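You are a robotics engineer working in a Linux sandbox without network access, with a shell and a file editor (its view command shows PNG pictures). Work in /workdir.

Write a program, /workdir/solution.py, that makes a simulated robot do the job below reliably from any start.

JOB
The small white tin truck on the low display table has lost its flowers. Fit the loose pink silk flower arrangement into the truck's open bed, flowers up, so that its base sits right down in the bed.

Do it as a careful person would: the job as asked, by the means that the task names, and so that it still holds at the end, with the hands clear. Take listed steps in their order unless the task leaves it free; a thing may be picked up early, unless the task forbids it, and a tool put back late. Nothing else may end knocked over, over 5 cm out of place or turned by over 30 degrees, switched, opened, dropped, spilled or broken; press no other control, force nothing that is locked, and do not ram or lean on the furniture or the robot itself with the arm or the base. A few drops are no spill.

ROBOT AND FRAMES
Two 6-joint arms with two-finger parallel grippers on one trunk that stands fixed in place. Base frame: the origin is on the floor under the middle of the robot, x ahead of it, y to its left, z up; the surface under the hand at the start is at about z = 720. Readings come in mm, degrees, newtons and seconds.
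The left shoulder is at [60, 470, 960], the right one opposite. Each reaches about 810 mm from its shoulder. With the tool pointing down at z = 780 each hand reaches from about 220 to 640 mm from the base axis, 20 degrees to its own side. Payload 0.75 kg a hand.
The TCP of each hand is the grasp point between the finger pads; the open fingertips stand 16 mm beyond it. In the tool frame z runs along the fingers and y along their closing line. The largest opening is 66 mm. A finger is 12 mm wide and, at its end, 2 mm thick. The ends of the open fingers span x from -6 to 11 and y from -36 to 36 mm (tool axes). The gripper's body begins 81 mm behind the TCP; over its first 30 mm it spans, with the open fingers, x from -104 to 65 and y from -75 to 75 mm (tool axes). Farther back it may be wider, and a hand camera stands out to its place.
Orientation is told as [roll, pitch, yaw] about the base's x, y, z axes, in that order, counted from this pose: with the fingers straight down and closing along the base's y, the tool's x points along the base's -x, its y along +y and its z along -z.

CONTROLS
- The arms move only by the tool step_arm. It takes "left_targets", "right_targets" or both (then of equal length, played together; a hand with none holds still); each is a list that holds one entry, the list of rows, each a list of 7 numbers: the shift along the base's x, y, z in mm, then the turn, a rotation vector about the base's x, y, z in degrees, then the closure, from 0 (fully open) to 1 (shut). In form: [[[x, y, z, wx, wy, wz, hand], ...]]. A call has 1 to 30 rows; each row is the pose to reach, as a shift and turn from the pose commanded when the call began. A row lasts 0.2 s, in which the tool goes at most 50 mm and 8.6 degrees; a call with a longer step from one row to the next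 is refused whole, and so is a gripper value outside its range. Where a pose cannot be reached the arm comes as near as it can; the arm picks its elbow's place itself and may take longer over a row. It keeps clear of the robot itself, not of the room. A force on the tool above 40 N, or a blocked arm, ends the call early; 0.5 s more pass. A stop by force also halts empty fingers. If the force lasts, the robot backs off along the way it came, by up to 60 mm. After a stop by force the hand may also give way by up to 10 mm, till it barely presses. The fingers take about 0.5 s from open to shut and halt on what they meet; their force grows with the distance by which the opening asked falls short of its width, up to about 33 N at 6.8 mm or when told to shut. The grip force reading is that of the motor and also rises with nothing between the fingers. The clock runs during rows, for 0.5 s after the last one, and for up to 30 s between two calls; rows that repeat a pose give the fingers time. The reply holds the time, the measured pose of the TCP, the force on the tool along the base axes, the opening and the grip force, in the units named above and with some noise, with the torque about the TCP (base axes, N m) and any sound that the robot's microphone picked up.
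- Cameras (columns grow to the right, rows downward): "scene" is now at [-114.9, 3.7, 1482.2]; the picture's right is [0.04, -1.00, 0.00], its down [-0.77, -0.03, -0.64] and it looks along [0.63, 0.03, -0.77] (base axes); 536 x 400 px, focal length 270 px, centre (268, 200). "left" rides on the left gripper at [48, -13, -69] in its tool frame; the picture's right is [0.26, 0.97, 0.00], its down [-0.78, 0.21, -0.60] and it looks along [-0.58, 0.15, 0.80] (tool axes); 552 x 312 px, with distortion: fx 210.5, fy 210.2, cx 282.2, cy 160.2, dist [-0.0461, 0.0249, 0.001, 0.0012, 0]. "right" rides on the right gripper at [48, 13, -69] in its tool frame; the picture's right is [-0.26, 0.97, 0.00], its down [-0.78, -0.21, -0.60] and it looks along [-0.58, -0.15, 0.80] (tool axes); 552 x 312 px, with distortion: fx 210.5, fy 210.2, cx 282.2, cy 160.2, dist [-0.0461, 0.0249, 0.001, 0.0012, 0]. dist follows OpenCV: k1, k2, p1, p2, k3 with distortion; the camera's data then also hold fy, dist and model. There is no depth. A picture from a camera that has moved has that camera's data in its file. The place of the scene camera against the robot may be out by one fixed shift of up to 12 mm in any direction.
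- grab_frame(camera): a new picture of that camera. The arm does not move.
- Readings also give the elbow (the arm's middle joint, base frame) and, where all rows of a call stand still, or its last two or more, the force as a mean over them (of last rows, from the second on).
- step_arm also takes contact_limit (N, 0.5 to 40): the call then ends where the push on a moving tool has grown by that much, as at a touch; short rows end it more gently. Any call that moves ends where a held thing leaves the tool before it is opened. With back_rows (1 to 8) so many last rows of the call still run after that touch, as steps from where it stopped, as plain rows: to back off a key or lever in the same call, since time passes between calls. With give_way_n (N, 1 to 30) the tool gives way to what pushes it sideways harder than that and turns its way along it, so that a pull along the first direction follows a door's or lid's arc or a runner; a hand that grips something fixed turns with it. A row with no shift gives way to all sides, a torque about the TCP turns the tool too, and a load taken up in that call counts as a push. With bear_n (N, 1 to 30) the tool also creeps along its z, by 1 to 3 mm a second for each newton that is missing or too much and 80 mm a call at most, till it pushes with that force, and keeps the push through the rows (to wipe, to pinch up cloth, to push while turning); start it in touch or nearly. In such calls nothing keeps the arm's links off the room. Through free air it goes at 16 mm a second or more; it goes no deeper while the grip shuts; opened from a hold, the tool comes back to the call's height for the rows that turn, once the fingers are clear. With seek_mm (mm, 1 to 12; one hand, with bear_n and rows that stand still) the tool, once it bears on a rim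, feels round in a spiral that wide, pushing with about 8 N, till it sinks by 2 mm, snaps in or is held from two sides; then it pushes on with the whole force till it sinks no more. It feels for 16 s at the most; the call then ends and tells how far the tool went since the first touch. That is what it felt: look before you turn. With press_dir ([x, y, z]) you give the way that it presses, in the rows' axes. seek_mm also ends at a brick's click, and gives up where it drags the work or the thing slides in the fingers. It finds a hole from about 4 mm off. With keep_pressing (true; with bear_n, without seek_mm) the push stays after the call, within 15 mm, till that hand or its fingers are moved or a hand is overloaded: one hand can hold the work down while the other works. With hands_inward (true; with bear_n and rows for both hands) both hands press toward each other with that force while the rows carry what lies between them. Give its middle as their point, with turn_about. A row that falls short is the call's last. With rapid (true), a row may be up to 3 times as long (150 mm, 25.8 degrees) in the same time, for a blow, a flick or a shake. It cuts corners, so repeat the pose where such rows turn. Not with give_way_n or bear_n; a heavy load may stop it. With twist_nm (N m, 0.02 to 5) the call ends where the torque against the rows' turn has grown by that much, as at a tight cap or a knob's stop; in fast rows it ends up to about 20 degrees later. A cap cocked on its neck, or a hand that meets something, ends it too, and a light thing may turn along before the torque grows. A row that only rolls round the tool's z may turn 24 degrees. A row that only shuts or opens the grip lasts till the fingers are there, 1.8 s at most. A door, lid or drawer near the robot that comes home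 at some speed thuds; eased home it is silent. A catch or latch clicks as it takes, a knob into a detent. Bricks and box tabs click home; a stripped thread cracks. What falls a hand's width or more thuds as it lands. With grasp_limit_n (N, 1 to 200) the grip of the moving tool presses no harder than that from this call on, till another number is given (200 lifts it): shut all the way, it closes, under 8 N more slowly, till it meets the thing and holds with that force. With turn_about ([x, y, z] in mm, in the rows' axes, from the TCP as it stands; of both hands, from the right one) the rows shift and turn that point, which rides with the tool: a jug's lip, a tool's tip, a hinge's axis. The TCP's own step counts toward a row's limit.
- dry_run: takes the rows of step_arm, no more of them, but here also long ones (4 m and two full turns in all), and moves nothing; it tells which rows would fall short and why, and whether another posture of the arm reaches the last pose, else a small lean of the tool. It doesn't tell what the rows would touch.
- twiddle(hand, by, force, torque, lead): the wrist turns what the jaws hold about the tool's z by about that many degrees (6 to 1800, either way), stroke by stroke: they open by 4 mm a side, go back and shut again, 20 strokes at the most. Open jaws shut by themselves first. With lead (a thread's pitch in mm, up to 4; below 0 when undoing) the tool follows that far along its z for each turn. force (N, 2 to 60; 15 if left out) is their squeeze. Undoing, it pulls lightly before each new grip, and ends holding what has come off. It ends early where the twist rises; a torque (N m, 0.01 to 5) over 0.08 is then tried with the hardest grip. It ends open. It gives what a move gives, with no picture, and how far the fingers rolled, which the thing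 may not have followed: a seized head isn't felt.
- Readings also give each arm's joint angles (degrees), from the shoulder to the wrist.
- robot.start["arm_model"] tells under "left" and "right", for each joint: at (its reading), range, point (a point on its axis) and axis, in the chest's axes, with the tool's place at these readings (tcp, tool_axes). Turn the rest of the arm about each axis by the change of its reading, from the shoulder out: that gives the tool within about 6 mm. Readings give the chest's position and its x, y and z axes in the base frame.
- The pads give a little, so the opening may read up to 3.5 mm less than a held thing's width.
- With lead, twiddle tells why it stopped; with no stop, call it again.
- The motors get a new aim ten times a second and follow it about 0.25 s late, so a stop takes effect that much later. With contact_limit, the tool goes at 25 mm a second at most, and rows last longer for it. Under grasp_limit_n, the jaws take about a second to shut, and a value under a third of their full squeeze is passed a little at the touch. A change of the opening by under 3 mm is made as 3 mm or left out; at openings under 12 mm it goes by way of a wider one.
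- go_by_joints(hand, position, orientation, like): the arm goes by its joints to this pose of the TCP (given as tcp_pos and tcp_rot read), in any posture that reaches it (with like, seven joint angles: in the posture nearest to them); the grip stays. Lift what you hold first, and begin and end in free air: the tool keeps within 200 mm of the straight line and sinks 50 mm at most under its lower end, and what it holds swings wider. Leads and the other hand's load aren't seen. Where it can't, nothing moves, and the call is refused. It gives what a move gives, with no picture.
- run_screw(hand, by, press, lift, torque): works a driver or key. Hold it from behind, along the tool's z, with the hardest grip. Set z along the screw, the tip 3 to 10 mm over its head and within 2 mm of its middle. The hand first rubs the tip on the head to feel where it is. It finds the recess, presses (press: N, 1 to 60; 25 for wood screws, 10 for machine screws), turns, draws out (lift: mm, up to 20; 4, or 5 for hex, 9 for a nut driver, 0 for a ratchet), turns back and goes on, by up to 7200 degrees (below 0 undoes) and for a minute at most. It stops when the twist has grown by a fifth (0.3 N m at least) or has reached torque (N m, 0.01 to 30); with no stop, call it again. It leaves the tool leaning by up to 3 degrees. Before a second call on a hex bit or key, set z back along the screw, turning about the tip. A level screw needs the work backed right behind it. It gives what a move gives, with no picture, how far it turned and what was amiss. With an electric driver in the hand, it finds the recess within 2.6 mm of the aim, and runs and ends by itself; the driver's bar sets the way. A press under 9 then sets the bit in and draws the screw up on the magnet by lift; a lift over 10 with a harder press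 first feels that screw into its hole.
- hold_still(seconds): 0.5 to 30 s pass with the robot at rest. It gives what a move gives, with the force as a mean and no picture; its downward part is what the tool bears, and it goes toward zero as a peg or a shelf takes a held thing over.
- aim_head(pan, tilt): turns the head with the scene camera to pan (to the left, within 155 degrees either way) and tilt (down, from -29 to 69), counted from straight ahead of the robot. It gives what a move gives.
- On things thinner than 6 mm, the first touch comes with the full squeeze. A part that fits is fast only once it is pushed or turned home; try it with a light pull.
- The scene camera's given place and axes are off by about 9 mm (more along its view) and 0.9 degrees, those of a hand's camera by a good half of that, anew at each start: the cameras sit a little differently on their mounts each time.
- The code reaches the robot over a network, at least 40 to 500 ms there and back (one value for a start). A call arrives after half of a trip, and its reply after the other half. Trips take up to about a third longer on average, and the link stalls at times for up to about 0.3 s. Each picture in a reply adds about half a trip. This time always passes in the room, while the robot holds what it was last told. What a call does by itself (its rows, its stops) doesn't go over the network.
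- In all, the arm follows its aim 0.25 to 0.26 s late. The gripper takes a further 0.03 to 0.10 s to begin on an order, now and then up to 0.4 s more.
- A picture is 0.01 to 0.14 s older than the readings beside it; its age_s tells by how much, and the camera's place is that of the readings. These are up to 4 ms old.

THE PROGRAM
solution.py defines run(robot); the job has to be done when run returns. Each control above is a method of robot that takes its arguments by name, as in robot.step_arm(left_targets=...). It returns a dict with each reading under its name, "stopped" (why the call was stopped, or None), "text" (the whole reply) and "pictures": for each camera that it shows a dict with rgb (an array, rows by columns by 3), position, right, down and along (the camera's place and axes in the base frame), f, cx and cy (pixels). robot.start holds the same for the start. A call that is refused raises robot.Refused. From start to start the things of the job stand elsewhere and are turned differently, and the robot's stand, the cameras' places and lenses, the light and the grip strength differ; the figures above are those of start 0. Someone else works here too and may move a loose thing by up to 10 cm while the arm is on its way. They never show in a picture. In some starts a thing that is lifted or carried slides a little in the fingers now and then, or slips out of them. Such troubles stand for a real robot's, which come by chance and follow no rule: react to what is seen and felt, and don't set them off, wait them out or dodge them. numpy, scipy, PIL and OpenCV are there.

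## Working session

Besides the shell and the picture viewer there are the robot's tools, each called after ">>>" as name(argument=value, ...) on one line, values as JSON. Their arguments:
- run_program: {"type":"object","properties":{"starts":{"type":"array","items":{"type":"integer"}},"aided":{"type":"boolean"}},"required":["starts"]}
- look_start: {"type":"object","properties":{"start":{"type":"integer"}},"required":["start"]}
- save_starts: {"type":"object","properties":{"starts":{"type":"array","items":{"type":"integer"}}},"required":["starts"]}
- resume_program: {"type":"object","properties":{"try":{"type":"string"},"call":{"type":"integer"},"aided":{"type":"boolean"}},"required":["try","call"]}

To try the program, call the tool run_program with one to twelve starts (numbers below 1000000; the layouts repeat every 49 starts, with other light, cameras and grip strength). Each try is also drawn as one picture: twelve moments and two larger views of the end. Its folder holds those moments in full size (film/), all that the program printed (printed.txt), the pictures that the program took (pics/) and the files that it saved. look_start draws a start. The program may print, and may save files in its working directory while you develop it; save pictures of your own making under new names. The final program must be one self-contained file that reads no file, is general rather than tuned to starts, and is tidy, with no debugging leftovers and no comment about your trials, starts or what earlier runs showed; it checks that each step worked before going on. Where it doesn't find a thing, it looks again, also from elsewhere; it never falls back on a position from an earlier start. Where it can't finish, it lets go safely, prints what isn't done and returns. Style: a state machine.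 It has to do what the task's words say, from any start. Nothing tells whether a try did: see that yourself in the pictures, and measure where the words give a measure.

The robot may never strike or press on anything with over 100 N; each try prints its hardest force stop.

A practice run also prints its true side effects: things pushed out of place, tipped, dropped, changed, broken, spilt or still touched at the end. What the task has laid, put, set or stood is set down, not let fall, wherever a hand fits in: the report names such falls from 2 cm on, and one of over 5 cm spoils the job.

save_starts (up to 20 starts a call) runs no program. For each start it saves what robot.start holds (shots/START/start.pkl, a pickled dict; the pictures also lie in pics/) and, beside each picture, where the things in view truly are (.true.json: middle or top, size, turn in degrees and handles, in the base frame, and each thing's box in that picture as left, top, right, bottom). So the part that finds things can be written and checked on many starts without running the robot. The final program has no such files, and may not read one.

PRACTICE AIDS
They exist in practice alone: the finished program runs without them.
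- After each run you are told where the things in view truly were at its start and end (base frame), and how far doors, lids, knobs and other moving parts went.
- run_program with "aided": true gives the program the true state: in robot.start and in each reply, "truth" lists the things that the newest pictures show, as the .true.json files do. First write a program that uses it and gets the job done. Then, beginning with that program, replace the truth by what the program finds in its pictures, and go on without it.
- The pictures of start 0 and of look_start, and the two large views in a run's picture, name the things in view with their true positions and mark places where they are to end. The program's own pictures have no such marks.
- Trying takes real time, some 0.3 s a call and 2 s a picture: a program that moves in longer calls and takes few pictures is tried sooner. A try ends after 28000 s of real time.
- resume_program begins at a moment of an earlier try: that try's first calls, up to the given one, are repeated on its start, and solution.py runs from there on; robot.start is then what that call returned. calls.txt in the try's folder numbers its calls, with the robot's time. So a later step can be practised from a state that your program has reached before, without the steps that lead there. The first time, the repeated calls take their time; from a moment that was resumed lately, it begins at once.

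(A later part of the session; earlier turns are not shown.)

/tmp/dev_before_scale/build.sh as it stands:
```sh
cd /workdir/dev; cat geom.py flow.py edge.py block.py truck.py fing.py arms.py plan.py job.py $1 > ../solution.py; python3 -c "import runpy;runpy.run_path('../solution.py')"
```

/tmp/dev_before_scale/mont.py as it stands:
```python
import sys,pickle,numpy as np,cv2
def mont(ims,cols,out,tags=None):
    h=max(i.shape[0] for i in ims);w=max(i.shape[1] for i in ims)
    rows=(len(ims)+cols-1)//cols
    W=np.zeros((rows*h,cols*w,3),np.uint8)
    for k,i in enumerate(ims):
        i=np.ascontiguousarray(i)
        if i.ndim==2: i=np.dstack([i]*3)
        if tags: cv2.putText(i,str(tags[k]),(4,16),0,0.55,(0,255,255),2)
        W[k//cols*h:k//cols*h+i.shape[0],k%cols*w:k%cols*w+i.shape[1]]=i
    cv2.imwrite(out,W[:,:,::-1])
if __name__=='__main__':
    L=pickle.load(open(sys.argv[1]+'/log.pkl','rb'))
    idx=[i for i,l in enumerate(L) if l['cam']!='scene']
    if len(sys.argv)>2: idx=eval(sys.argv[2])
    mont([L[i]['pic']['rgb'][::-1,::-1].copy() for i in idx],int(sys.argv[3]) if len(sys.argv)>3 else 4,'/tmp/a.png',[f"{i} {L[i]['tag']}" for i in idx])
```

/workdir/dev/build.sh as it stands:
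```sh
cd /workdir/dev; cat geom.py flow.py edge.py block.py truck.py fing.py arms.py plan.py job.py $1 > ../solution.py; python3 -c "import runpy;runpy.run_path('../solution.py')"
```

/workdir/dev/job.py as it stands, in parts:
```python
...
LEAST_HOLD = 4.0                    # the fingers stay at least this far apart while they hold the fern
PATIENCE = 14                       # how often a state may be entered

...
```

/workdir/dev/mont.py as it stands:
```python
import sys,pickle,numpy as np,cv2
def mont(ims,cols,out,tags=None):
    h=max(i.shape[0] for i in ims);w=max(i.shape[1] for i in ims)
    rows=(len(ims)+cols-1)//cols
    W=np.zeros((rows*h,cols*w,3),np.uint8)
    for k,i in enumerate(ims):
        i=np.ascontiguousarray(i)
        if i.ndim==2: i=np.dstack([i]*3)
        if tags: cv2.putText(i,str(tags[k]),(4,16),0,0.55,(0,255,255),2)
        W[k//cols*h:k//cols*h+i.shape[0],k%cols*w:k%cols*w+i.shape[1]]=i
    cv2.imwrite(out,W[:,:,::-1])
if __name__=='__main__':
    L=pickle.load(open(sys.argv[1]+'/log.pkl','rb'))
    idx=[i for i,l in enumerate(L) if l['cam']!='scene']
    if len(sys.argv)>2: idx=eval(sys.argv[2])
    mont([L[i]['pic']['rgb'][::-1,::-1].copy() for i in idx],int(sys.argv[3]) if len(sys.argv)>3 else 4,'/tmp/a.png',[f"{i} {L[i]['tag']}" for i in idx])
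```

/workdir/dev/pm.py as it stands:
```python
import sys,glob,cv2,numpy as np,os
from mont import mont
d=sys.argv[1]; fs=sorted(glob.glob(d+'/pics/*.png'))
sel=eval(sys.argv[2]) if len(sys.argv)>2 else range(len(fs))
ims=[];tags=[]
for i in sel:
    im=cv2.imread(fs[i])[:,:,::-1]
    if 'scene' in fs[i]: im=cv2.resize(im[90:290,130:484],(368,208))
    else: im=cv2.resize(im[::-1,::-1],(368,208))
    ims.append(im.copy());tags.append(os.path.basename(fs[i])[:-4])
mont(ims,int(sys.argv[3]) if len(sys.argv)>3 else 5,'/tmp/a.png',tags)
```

View /tmp/a.png

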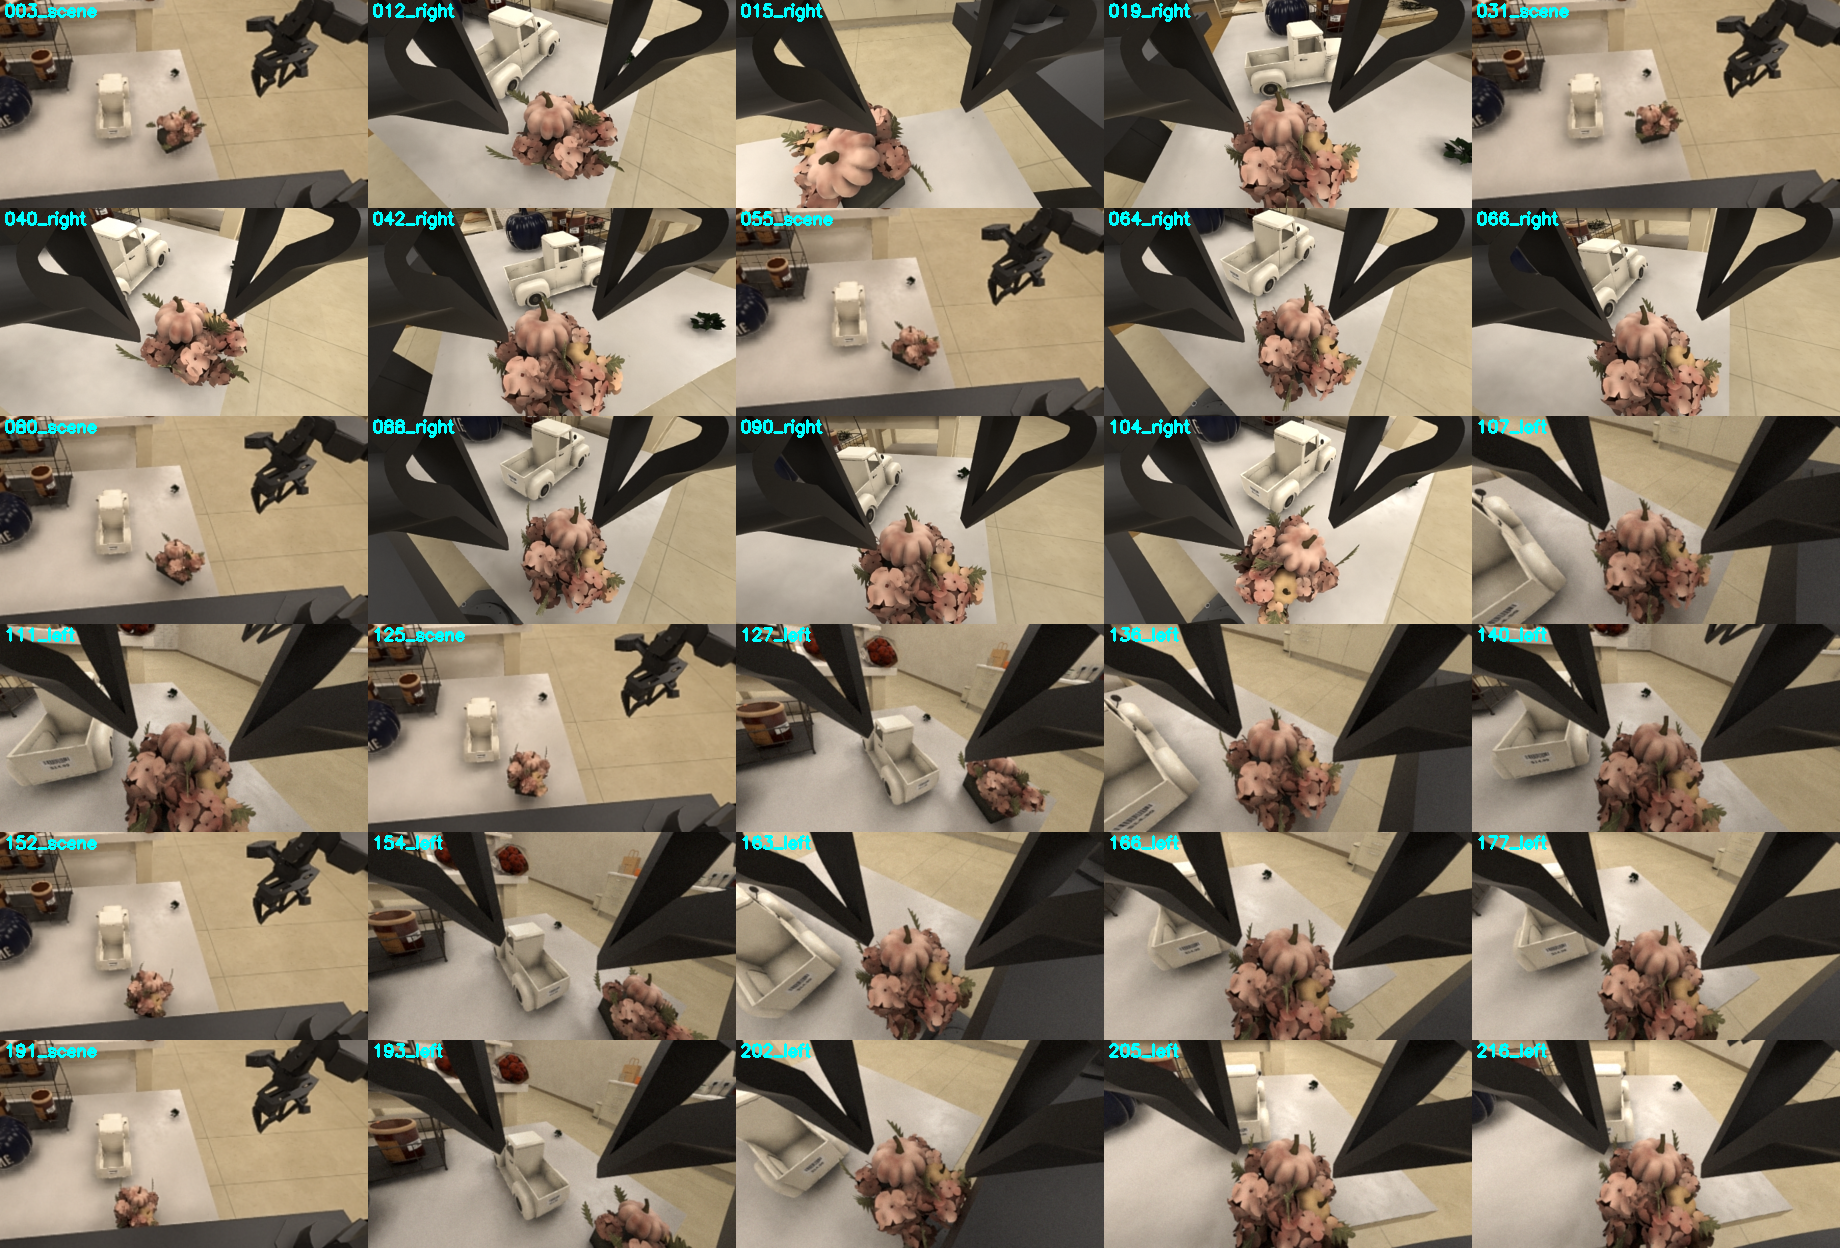

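```bash
cd /workdir; cat dev/spy.py; cat dev/summ.py; sh dev/build.sh spy.py
```

```text
import pickle as _pickle, time as _time, functools as _ft
_run = run
_LOG = []; _STATE = ['']; _JOB = []; _OUT = []
_TRACE = None
_MOVES = []
def _say(*a): print(*a, end=' ', file=_TRACE, flush=True)
def _f(x, n=1): return '[' + ' '.join(('%.' + str(n) + 'f') % v for v in x) + ']'
def _six(F): return step_between(np.eye(4), F)
def _tr(truth):
    out = {}
    for t in truth or []:
        if 'flower arr' in t['name']: out['F'] = t
        if t['name'].endswith('truck bed'): out['B'] = t
        if t['name'] == 'small tin truck': out['T'] = t
    return out
class _Robot:
    def __init__(s, r):
        s.r = r; s.start = dict(r.start); s.Refused = r.Refused
        if not all(h in (s.start.get('pictures') or {}) for h in HANDS):
            s.start = dict(r.hold_still(seconds=0.5)); s.start['pictures'] = {h: r.grab_frame(camera=h)['pictures'][h] for h in HANDS}
        s.last = s.start
    def __getattr__(s, name):
        def call(**kw):
            s.last = getattr(s.r, name)(**kw)
            if s.last.get('stopped'): _say('[STOP: %s]' % s.last['stopped'][:90])
            return s.last
        return call
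_look = Body.look
def _spy_look(self, camera):
    v = _look(self, camera); r = self.robot.last; t = _tr(r.get('truth')); j = _JOB[-1]
    snap = dict(hand=j.hand, truck=j.truck, truck_for=dict(j.truck_for), flowers=j.flowers, grip=j.grip, spot=j.spot,
                tools={h: j.body.tool(h) for h in HANDS}, bias=dict(j.body.bias), mount=dict(j.body.mount))
    _LOG.append(dict(tag=_STATE[0], cam=camera, pic=r['pictures'][camera], frame=v.frame, truth=t, job=snap, time=self.reading.get('time_s'),
                     read={k: x for k, x in self.reading.items() if k not in ('pictures', 'text', 'arm_model', 'truth')}))
    _say('#%d%s' % (len(_LOG) - 1, camera[0]))
    return v
Body.look = _spy_look
def _truth():
    t = _LOG[-1]['truth']
    if 'F' not in t: return ''
    f = t['F']
    if 'B' not in t: return 'true %s y%d t%d' % (_f(f['centre'], 0), f['yaw'], f['tilt'])
    B = t['B']
    return 'true %s y%d t%d B%s' % (_f(carry(inverse(upright([*B['top'][:2], 720], B['yaw'])), f['centre']) - [3, 0, 73], 0), f['yaw'] - B['yaw'], f['tilt'], _f([*B['top'], B['yaw']], 0))
_init = Job.__init__
def _spy_init(self, robot): _init(self, robot); _JOB.append(self)
Job.__init__ = _spy_init
def _wrap_state(name):
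    fn = getattr(Job, name)
    @_ft.wraps(fn)
    def w(self):
        _STATE[0] = name; _say('\n%s@%.0f' % (name, self.body.reading.get('time_s', 0)))
        nxt = fn(self)
        if name == 'choose': p = self.plan; _say(p.hand, p.into_bed, round(yaw_of(p.grip @ DOWN)), round(tilt_of(p.grip @ DOWN)))
        if name in ('look', 'approach', 'survey'): _say(_truth())
        if name in ('lift', 'carry_over'): _say('gap', self.body.gap(self.hand))
        return nxt
    setattr(Job, name, w)
for _n in [n for n in vars(Job) if not n.startswith('_')][[n for n in vars(Job) if not n.startswith('_')].index('survey'):]: _wrap_state(_n)
def _wrap_score(name, tag):
    fn = globals()[name]
    def w(*a, **k):
        r = fn(*a, **k); _say('%s%.0f' % (tag, r[1]) if tag == 'T' else '%s%.1f' % (tag, r[1])); return r
    globals()[name] = w
for _n, _t in (('track_truck', 'T'), ('locate_hanging', 'H'), ('locate_flowers', 'F'), ('locate_fallen', 'D')): _wrap_score(_n, _t)
_wb = Job.watch_bed
def _spy_wb(self, *expected):
    try: _wb(self, *expected)
    except Lost:
        _say('UNSEEN', _truth(), 'g%.1f' % self.body.gap(PLACER)); raise
    t = _LOG[-1]['truth']; _LOG[-1]['seen'] = self.seen
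    _say(_f(_six(self.seen)), 'RL' + _f(side_heights(self.seen), 0))
    if 'F' in t and 'B' in t:
        B = t['B']; c = carry(inverse(upright([*B['top'][:2], 720], B['yaw'])), t['F']['centre'])
        _say('true', _f(c - self.seen[:3, :3] @ [2.9, -.2, 73], 0), 'B' + _f([*B['top'][:2], B['yaw']], 0))
    _say('g%.1f' % self.body.gap(PLACER), '\n   ')
_ng = Job.nudge
def _spy_ng(self, *stops):
    _say('>%.0f,%.0f,%.1f' % stops[-1][:3]); _ng(self, *stops)
Job.nudge = _spy_ng
Job.watch_bed = _spy_wb
_sf = Body.set_fingers
def _spy_sf(self, hand, closure):
    if closure == AJAR: _say('g%.1f>' % self.gap(hand))
    _sf(self, hand, closure)
    if closure == SHUT: _say('gap %.1f' % self.gap(hand))
Body.set_fingers = _spy_sf
_mv = Body.move
def _spy_mv(self, paths, **k):
    before = {h: (self.tool_read(h), self.lead[h].copy(), self.reading[h + '_ft_force']) for h in paths}
    ok = _mv(self, paths, **k)
    for h in paths:
        _MOVES.append(dict(state=_STATE[0], hand=h, start=before[h][0], lead0=before[h][1], goals=[turned(g, self.bias[h].T) for g in paths[h]], end=self.tool_read(h), lead1=self.lead[h].copy(), ok=ok,
                           f0=before[h][2], f1=self.reading[h + '_ft_force'], gap=self.gap(h), k=k, time=self.reading['time_s']))
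        if _STATE[0] in _FINE and h == PLACER: _say('e' + _f(step_between(paths[h][-1], self.tool(h))[:3], 0), 'fz%.0f' % self.reading[h + '_ft_force'][2])
    return ok
_FINE = ('align', 'descend', 'enter', 'tip_in', 'lean', 'wedge', 'lower', 'press')
Body.move = _spy_mv
def run(robot):
    global _TRACE
    _TRACE = open('trace.txt', 'w')
    np.set_printoptions(suppress=True, linewidth=200)
    try: _run(_Robot(robot))
    finally: _pickle.dump(_LOG, open('log.pkl', 'wb')); _pickle.dump(_MOVES, open('moves.pkl', 'wb')); print(' '.join('%s%d' % (k, v) for k, v in _JOB[-1].visits.items() if v > (2 if k in ('look', 'choose', 'approach', 'grasp', 'inspect') else 0 if k in ('recover', 'finish') else 1)) if _JOB else '')
"""One line per start: the states and what the wedge tries did."""
import sys,re,glob,pickle
for d in sorted(glob.glob('/workdir/runs/%s_*'%sys.argv[1]),key=lambda d:int(d.split('start')[1])):
    t=open(d+'/trace.txt').read(); out=[]
    ab=dict(survey='S',sight_truck='T',look='l',choose='',approach='a',grasp='g',stage='st',lift='^',carry_over='',align='A',descend='d',enter='E',tip_in='t',lean='n',wedge='W',lower='LOW',inspect='I',press='P',recover='REC',finish='OK')
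    for m in re.finditer(r'\n([a-z_]+)@(\d+)(.*?)(?=\n[a-z_]+@|\Z)',t,re.S):
        n,body=m.group(1),m.group(3); x=ab.get(n,n)
        six=re.findall(r'\[(\S+) (\S+) (\S+) (\S+) (\S+) (\S+)\] RL',body); looks=len(re.findall(r'#\d+[lrs]',body))
        if n=='grasp': x+=''.join(re.findall(r'gap (\S+)',body))
        if n in('look','approach','survey','align','lean') and looks>1: x+='%d'%looks
        if n in('wedge','lower','inspect','press') and six: x+='%d(%.0f/%.0f/%.0f)'%(len(six),float(six[-1][2]),float(six[-1][3]),float(six[-1][4]))
        if 'STOP' in body: x+='!' if 'left the tool' in body else '!F'
        if 'UNSEEN' in body: x+='?'
        if x: out.append(x)
    B=re.findall(r'B\[(\d+) (-?\d+) (?:751 )?(-?\d+)\]',t)
    print(d.split('start')[1],' '.join(out),'B',B[0] and tuple(int(b)-int(a) for a,b in zip(B[0],B[-1])) if B else '')
```

>>> run_program(starts=[1011,1002,1004], aided=true)

```text
start 1011: the program ran to its end; ended at 136 s after 64 calls; force stops 0; side effects: none; picture: runs/064_start1011/film.png
truly, at the start (base frame, mm): small silk flower arrangement middle [391.0, -163.0, 793.0], turned 112.0 degrees; third top-shelf truck bed top [467.0, 50.0, 751.0], turned 0.0 degrees; third top-shelf truck rear wheels middle [458.0, 50.0, 747.0], turned to 0.0 degrees (shut 0.0, open 360.0); small tin truck middle [555.0, 50.0, 804.0], turned 0.0 degrees
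truly, at the end (base frame, mm): small silk flower arrangement middle [472.0, 53.0, 825.0], turned -1.0 degrees; navy ceramic pumpkin middle [578.0, 468.0, 814.0], turned -93.0 degrees
truly, parts that move: third top-shelf truck rear wheels turns from 0 (shut) to 360 (open) degrees: 0 at the start, -1.3 to 11.8 on the way, 9.1 at the end; third top-shelf truck front wheels turns from 0 (shut) to 360 (open) degrees: 0 at the start, 0 to 13.7 on the way, 11.4 at the end
look3 choose4 approach3 finish1

start 1002: the program ran to its end; ended at 205 s after 70 calls; force stops 0; side effects: none; picture: runs/064_start1002/film.png
truly, at the start (base frame, mm): small silk flower arrangement middle [401.0, -128.0, 793.0], turned -9.0 degrees; third top-shelf truck bed top [467.0, 50.0, 751.0], turned 0.0 degrees; third top-shelf truck rear wheels middle [458.0, 50.0, 747.0], turned to 0.0 degrees (shut 0.0, open 360.0); small tin truck middle [555.0, 50.0, 804.0], turned 0.0 degrees
truly, at the end (base frame, mm): small silk flower arrangement middle [476.0, 56.0, 825.0], turned -2.0 degrees; navy ceramic pumpkin middle [578.0, 468.0, 814.0], turned -93.0 degrees
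truly, parts that move: third top-shelf truck rear wheels turns from 0 (shut) to 360 (open) degrees: 0 at the start, 0 to 15.5 on the way, 15.2 at the end; third top-shelf truck front wheels turns from 0 (shut) to 360 (open) degrees: 0 at the start, 0 to 18.6 on the way, 18.5 at the end
look3 choose3 finish1

start 1004: the program ran to its end; ended at 194 s after 79 calls; force stops 0; side effects: none; picture: runs/064_start1004/film.png
truly, at the start (base frame, mm): small silk flower arrangement middle [422.0, -181.0, 793.0], turned -66.0 degrees; third top-shelf truck bed top [517.0, 50.0, 751.0], turned 0.0 degrees; third top-shelf truck rear wheels middle [508.0, 50.0, 747.0], turned to 0.0 degrees (shut 0.0, open 360.0); small tin truck middle [605.0, 50.0, 804.0], turned 0.0 degrees; third top-shelf truck front wheels middle [695.0, 50.0, 747.0], turned to 0.0 degrees (shut 0.0, open 360.0)
truly, at the end (base frame, mm): small silk flower arrangement middle [531.0, 52.0, 825.0], turned -1.0 degrees
truly, parts that move: third top-shelf truck rear wheels turns from 0 (shut) to 360 (open) degrees: 0 at the start, -1.2 to 28.2 on the way, 26.1 at the end; third top-shelf truck front wheels turns from 0 (shut) to 360 (open) degrees: 0 at the start, 0 to 32 on the way, 29.9 at the end
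look3 choose3 align2 descend2 enter2 finish1
```

```bash
cd /workdir; sed -i 's/^PATIENCE = 14 /PATIENCE = 25 /' dev/job.py; sh dev/build.sh; diff solution.py dev/solution_final1.py; cp solution.py dev/solution_final2.py; cd dev; python3 summ.py 064
```

```text
930c930
< PATIENCE = 25                       # how often a state may be entered
---
> PATIENCE = 14                       # how often a state may be entered
1002 S T l a g8.4 st l l a g8.1 ^ A3 d E t n W3(69/-0/-1) LOW2(61/-0/-2) I1(58/-1/-2) P1(33/-0/-0) I1(33/-0/-0) OK B (7, 6, -2)
1004 S T l a g8.4 st l l a g8.4 ^ A2 d E A2 d E t n W3(64/-0/-0) LOW3(47/-0/-1) I1(49/1/-2) P2(35/1/-0) I1(34/1/-0) OK B (12, 3, -1)
1011 S T l a a g8.4 st l l a g8.4 ^ A3 d E t n W2(68/-1/-1) LOW1(65/1/-2) I1(33/-0/0) OK B (4, 3, -1)
```

>>> run_program(starts=[1012,1013,1014,1015,1016,1017,1018,1019,1020,1021,1022,1023])

```text
start 1012: the program ran to its end; ended at 160 s after 64 calls; force stops 0; side effects: none; picture: runs/065_start1012/film.png
truly, at the start (base frame, mm): small silk flower arrangement middle [435.0, -92.0, 793.0], turned 36.0 degrees; third top-shelf truck bed top [517.0, 100.0, 751.0], turned 0.0 degrees; small tin truck middle [605.0, 100.0, 804.0], turned 0.0 degrees; third top-shelf truck front wheels middle [695.0, 100.0, 747.0], turned to 0.0 degrees (shut 0.0, open 360.0)
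truly, at the end (base frame, mm): small silk flower arrangement middle [524.0, 102.0, 825.0], turned -1.0 degrees; third top-shelf truck bed top [522.0, 103.0, 751.0], turned -1.0 degrees
truly, parts that move: third top-shelf truck front wheels turns from 0 (shut) to 360 (open) degrees: 0 at the start, -0.1 to 13.3 on the way, 12.7 at the end; third top-shelf truck rear wheels turns from 0 (shut) to 360 (open) degrees: 0 at the start, -1.7 to 10.5 on the way, 9.7 at the end

start 1013: the program ran to its end; ended at 175 s after 76 calls; force stops 0; side effects: none; picture: runs/065_start1013/film.png
truly, at the start (base frame, mm): small silk flower arrangement middle [301.0, -156.0, 793.0], turned 154.0 degrees; third top-shelf truck bed top [467.0, 50.0, 751.0], turned 0.0 degrees; third top-shelf truck rear wheels middle [458.0, 50.0, 747.0], turned to 0.0 degrees (shut 0.0, open 360.0); boxwood sprig middle [747.0, -227.0, 740.0], turned 0.0 degrees; small tin truck middle [555.0, 50.0, 804.0], turned 0.0 degrees
truly, at the end (base frame, mm): small silk flower arrangement middle [479.0, 62.0, 825.0], turned -3.0 degrees; third top-shelf truck bed top [476.0, 62.0, 751.0], turned -3.0 degrees; navy ceramic pumpkin middle [578.0, 468.0, 814.0], turned -93.0 degrees
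truly, parts that move: third top-shelf truck rear wheels turns from 0 (shut) to 360 (open) degrees: 0 at the start, -3.7 to 19.4 on the way, 19.4 at the end; third top-shelf truck front wheels turns from 0 (shut) to 360 (open) degrees: 0 at the start, 0 to 26.4 on the way, 26.4 at the end

start 1014: the program ran to its end; ended at 150 s after 63 calls; force stops 0; side effects: none; picture: runs/065_start1014/film.png
truly, at the start (base frame, mm): small silk flower arrangement middle [331.0, -235.0, 793.0], turned 71.0 degrees; third top-shelf truck bed top [467.0, 0.0, 751.0], turned 0.0 degrees; third top-shelf truck rear wheels middle [458.0, 0.0, 747.0], turned to 0.0 degrees (shut 0.0, open 360.0); small tin truck middle [555.0, 0.0, 804.0], turned 0.0 degrees; third top-shelf truck front wheels middle [645.0, 0.0, 747.0], turned to 0.0 degrees (shut 0.0, open 360.0); boxwood sprig middle [747.0, -277.0, 740.0], turned 0.0 degrees; navy ceramic pumpkin middle [578.0, 418.0, 814.0], turned -93.0 degrees; jar candle middle [784.0, 280.0, 1004.0], turned -92.0 degrees; candle lid middle [774.0, 290.0, 849.0], turned -124.0 degrees; candle lid middle [784.0, 280.0, 1059.0], turned -92.0 degrees
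truly, at the end (base frame, mm): small silk flower arrangement middle [474.0, -2.0, 825.0], turned 1.0 degrees; navy ceramic pumpkin middle [578.0, 418.0, 814.0], turned -93.0 degrees
truly, parts that move: third top-shelf truck rear wheels turns from 0 (shut) to 360 (open) degrees: 0 at the start, -7.2 to 15.1 on the way, 15.1 at the end; third top-shelf truck front wheels turns from 0 (shut) to 360 (open) degrees: 0 at the start, -5.9 to 17.5 on the way, 17.5 at the end

start 1015: the program ran to its end; ended at 180 s after 67 calls; force stops 0; side effects: none; picture: runs/065_start1015/film.png
truly, at the start (base frame, mm): small silk flower arrangement middle [358.0, -241.0, 793.0], turned 45.0 degrees; third top-shelf truck bed top [417.0, 0.0, 751.0], turned 0.0 degrees; third top-shelf truck rear wheels middle [408.0, 0.0, 747.0], turned to 0.0 degrees (shut 0.0, open 360.0); small tin truck middle [505.0, 0.0, 804.0], turned 0.0 degrees
truly, at the end (base frame, mm): small silk flower arrangement middle [429.0, 9.0, 825.0], turned -3.0 degrees; navy ceramic pumpkin middle [528.0, 418.0, 814.0], turned -93.0 degrees; candle lid middle [734.0, 280.0, 1059.0], turned -92.0 degrees; candle lid middle [742.0, 380.0, 1059.0], turned -88.0 degrees; jar candle middle [734.0, 280.0, 1004.0], turned -92.0 degrees; jar candle middle [742.0, 380.0, 1004.0], turned -88.0 degrees
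truly, parts that move: third top-shelf truck rear wheels turns from 0 (shut) to 360 (open) degrees: 0 at the start, -4.1 to 23.1 on the way, 20.6 at the end; third top-shelf truck front wheels turns from 0 (shut) to 360 (open) degrees: 0 at the start, 0 to 29.9 on the way, 27.6 at the end

start 1016: the program ran to its end; ended at 200 s after 84 calls; force stops 0; side effects: none; picture: runs/065_start1016/film.png
truly, at the start (base frame, mm): small silk flower arrangement middle [420.0, -207.0, 793.0], turned 97.0 degrees; third top-shelf truck bed top [467.0, 50.0, 751.0], turned 0.0 degrees; third top-shelf truck rear wheels middle [458.0, 50.0, 747.0], turned to 0.0 degrees (shut 0.0, open 360.0); small tin truck middle [555.0, 50.0, 804.0], turned 0.0 degrees
truly, at the end (base frame, mm): small silk flower arrangement middle [483.0, 60.0, 825.0], turned -3.0 degrees; navy ceramic pumpkin middle [578.0, 468.0, 814.0], turned -93.0 degrees
truly, parts that move: third top-shelf truck rear wheels turns from 0 (shut) to 360 (open) degrees: 0 at the start, -6.9 to 44.9 on the way, 23.4 at the end; third top-shelf truck front wheels turns from 0 (shut) to 360 (open) degrees: 0 at the start, -5.6 to 52.3 on the way, 30.9 at the end

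start 1017: the program ran to its end; ended at 173 s after 76 calls; force stops 0; side effects: none; picture: runs/065_start1017/film.png
truly, at the start (base frame, mm): small silk flower arrangement middle [379.0, -178.0, 793.0], turned 158.0 degrees; third top-shelf truck bed top [467.0, 50.0, 751.0], turned 0.0 degrees; third top-shelf truck rear wheels middle [458.0, 50.0, 747.0], turned to 0.0 degrees (shut 0.0, open 360.0); small tin truck middle [555.0, 50.0, 804.0], turned 0.0 degrees
truly, at the end (base frame, mm): small silk flower arrangement middle [473.0, 52.0, 825.0], turned -1.0 degrees; navy ceramic pumpkin middle [578.0, 468.0, 814.0], turned -93.0 degrees
truly, parts that move: third top-shelf truck rear wheels turns from 0 (shut) to 360 (open) degrees: 0 at the start, -2 to 3.6 on the way, 3.3 at the end; third top-shelf truck front wheels turns from 0 (shut) to 360 (open) degrees: 0 at the start, -0.4 to 6.1 on the way, 5.8 at the end

start 1018: the program ran to its end; ended at 204 s after 70 calls; force stops 0; side effects: none; picture: runs/065_start1018/film.png
truly, at the start (base frame, mm): small silk flower arrangement middle [418.0, -205.0, 793.0], turned 26.0 degrees; third top-shelf truck bed top [467.0, 50.0, 751.0], turned 0.0 degrees; third top-shelf truck rear wheels middle [458.0, 50.0, 747.0], turned to 0.0 degrees (shut 0.0, open 360.0); small tin truck middle [555.0, 50.0, 804.0], turned 0.0 degrees
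truly, at the end (base frame, mm): small silk flower arrangement middle [476.0, 56.0, 825.0], turned -2.0 degrees; navy ceramic pumpkin middle [578.0, 468.0, 814.0], turned -93.0 degrees
truly, parts that move: third top-shelf truck rear wheels turns from 0 (shut) to 360 (open) degrees: 0 at the start, -2.8 to 13 on the way, 10.6 at the end; third top-shelf truck front wheels turns from 0 (shut) to 360 (open) degrees: 0 at the start, 0 to 17.3 on the way, 15.3 at the end

start 1019: the program ran to its end; ended at 154 s after 64 calls; force stops 0; side effects: none; picture: runs/065_start1019/film.png
truly, at the start (base frame, mm): small silk flower arrangement middle [450.0, -178.0, 793.0], turned -78.0 degrees; third top-shelf truck bed top [467.0, 50.0, 751.0], turned 0.0 degrees; third top-shelf truck rear wheels middle [458.0, 50.0, 747.0], turned to 0.0 degrees (shut 0.0, open 360.0); small tin truck middle [555.0, 50.0, 804.0], turned 0.0 degrees
truly, at the end (base frame, mm): small silk flower arrangement middle [468.0, 54.0, 825.0], turned -1.0 degrees; navy ceramic pumpkin middle [578.0, 468.0, 814.0], turned -93.0 degrees
truly, parts that move: third top-shelf truck rear wheels turns from 0 (shut) to 360 (open) degrees: 0 at the start, -5.6 to 14.1 on the way, -2.5 at the end; third top-shelf truck front wheels turns from 0 (shut) to 360 (open) degrees: 0 at the start, -3 to 17.7 on the way, 1 at the end

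start 1020: the program ran to its end; ended at 299 s after 109 calls; force stops 0; side effects: none; picture: runs/065_start1020/film.png
truly, at the start (base frame, mm): small silk flower arrangement middle [386.0, -145.0, 793.0], turned 137.0 degrees; third top-shelf truck bed top [517.0, 50.0, 751.0], turned 0.0 degrees; small tin truck middle [605.0, 50.0, 804.0], turned 0.0 degrees; third top-shelf truck front wheels middle [695.0, 50.0, 747.0], turned to 0.0 degrees (shut 0.0, open 360.0)
truly, at the end (base frame, mm): small silk flower arrangement middle [525.0, 60.0, 825.0], turned -2.0 degrees; navy ceramic pumpkin middle [628.0, 468.0, 814.0], turned -93.0 degrees
truly, parts that move: third top-shelf truck front wheels turns from 0 (shut) to 360 (open) degrees: 0 at the start, -7.8 to 114 on the way, 25.9 at the end; third top-shelf truck rear wheels turns from 0 (shut) to 360 (open) degrees: 0 at the start, -3.9 to 102 on the way, 11.2 at the end

start 1021: the program ran to its end; ended at 182 s after 78 calls; force stops 0; side effects: none; picture: runs/065_start1021/film.png
truly, at the start (base frame, mm): small silk flower arrangement middle [372.0, -212.0, 793.0], turned 157.0 degrees; third top-shelf truck bed top [467.0, 50.0, 751.0], turned 0.0 degrees; third top-shelf truck rear wheels middle [458.0, 50.0, 747.0], turned to 0.0 degrees (shut 0.0, open 360.0); small tin truck middle [555.0, 50.0, 804.0], turned 0.0 degrees
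truly, at the end (base frame, mm): small silk flower arrangement middle [473.0, 53.0, 825.0], turned -1.0 degrees; third top-shelf truck bed top [470.0, 53.0, 751.0], turned -1.0 degrees; navy ceramic pumpkin middle [578.0, 468.0, 814.0], turned -93.0 degrees
truly, parts that move: third top-shelf truck rear wheels turns from 0 (shut) to 360 (open) degrees: 0 at the start, -3.8 to 11.1 on the way, 6.9 at the end; third top-shelf truck front wheels turns from 0 (shut) to 360 (open) degrees: 0 at the start, -1.1 to 13.9 on the way, 9.8 at the end

start 1022: the program ran to its end; ended at 158 s after 63 calls; force stops 0; side effects: none; picture: runs/065_start1022/film.png
truly, at the start (base frame, mm): small silk flower arrangement middle [459.0, -148.0, 793.0], turned -145.0 degrees; third top-shelf truck bed top [467.0, 50.0, 751.0], turned 0.0 degrees; small tin truck middle [555.0, 50.0, 804.0], turned 0.0 degrees; third top-shelf truck front wheels middle [645.0, 50.0, 747.0], turned to 0.0 degrees (shut 0.0, open 360.0)
truly, at the end (base frame, mm): small silk flower arrangement middle [473.0, 56.0, 825.0], turned -2.0 degrees; navy ceramic pumpkin middle [578.0, 468.0, 814.0], turned -93.0 degrees
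truly, parts that move: third top-shelf truck front wheels turns from 0 (shut) to 360 (open) degrees: 0 at the start, 0 to 16.9 on the way, 11.4 at the end; third top-shelf truck rear wheels turns from 0 (shut) to 360 (open) degrees: 0 at the start, -1.7 to 13.7 on the way, 8 at the end

start 1023: the program ran to its end; ended at 181 s after 66 calls; force stops 0; side effects: none; picture: runs/065_start1023/film.png
truly, at the start (base frame, mm): small silk flower arrangement middle [501.0, -187.0, 793.0], turned 109.0 degrees; third top-shelf truck bed top [517.0, 50.0, 751.0], turned 0.0 degrees; small tin truck middle [605.0, 50.0, 804.0], turned 0.0 degrees
truly, at the end (base frame, mm): small silk flower arrangement middle [525.0, 58.0, 825.0], turned -2.0 degrees; navy ceramic pumpkin middle [628.0, 468.0, 814.0], turned -93.0 degrees
truly, parts that move: third top-shelf truck rear wheels turns from 0 (shut) to 360 (open) degrees: 0 at the start, 0 to 16.8 on the way, 14.6 at the end; third top-shelf truck front wheels turns from 0 (shut) to 360 (open) degrees: 0 at the start, 0 to 22.3 on the way, 20.2 at the end
```

```bash
cd /workdir; for d in runs/065_*; do echo "$d: p$(cat $d/printed.txt | wc -c) $(ls $d/pics/*.png | sed 's/.*_//; s/.png//' | cut -c1 | tr -d '\n')"; done; cd dev; python3 pm.py ../runs/065_start1020 "range(9,min(len(fs),44))"
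```

```text
runs/065_start1012: p0 lrsslrrrrllrrrrrrrrrrrr
runs/065_start1013: p0 lrsslrrrrrllrrrrrrrrrrrrrrrr
runs/065_start1014: p0 lrsslrrrrllrrrrrrrrrrrrr
runs/065_start1015: p0 lrsslrrrrllrrrrrrrrrrrrrr
runs/065_start1016: p0 lrsslrrrrllrrrrrrrrrrrrrrrrrrrrr
runs/065_start1017: p0 lrsslrrrrlllrrrrrrrrrrrrr
runs/065_start1018: p0 lrsslrrrrrllrrrrrrrrrrrrrr
runs/065_start1019: p0 lrsslrrrrllrrrrrrrrrrrr
runs/065_start1020: p0 lrsslrrrrrrllrrrrrrrrrrrlrrrrrrrrrrrrrr
runs/065_start1021: p0 lrssslrrrrrllrrrrrrrrrrrrr
runs/065_start1022: p0 lrsslrrrrllrrrrrrrrrrrr
runs/065_start1023: p0 lrsslrrrrllrrrrrrrrrrrrrr
```

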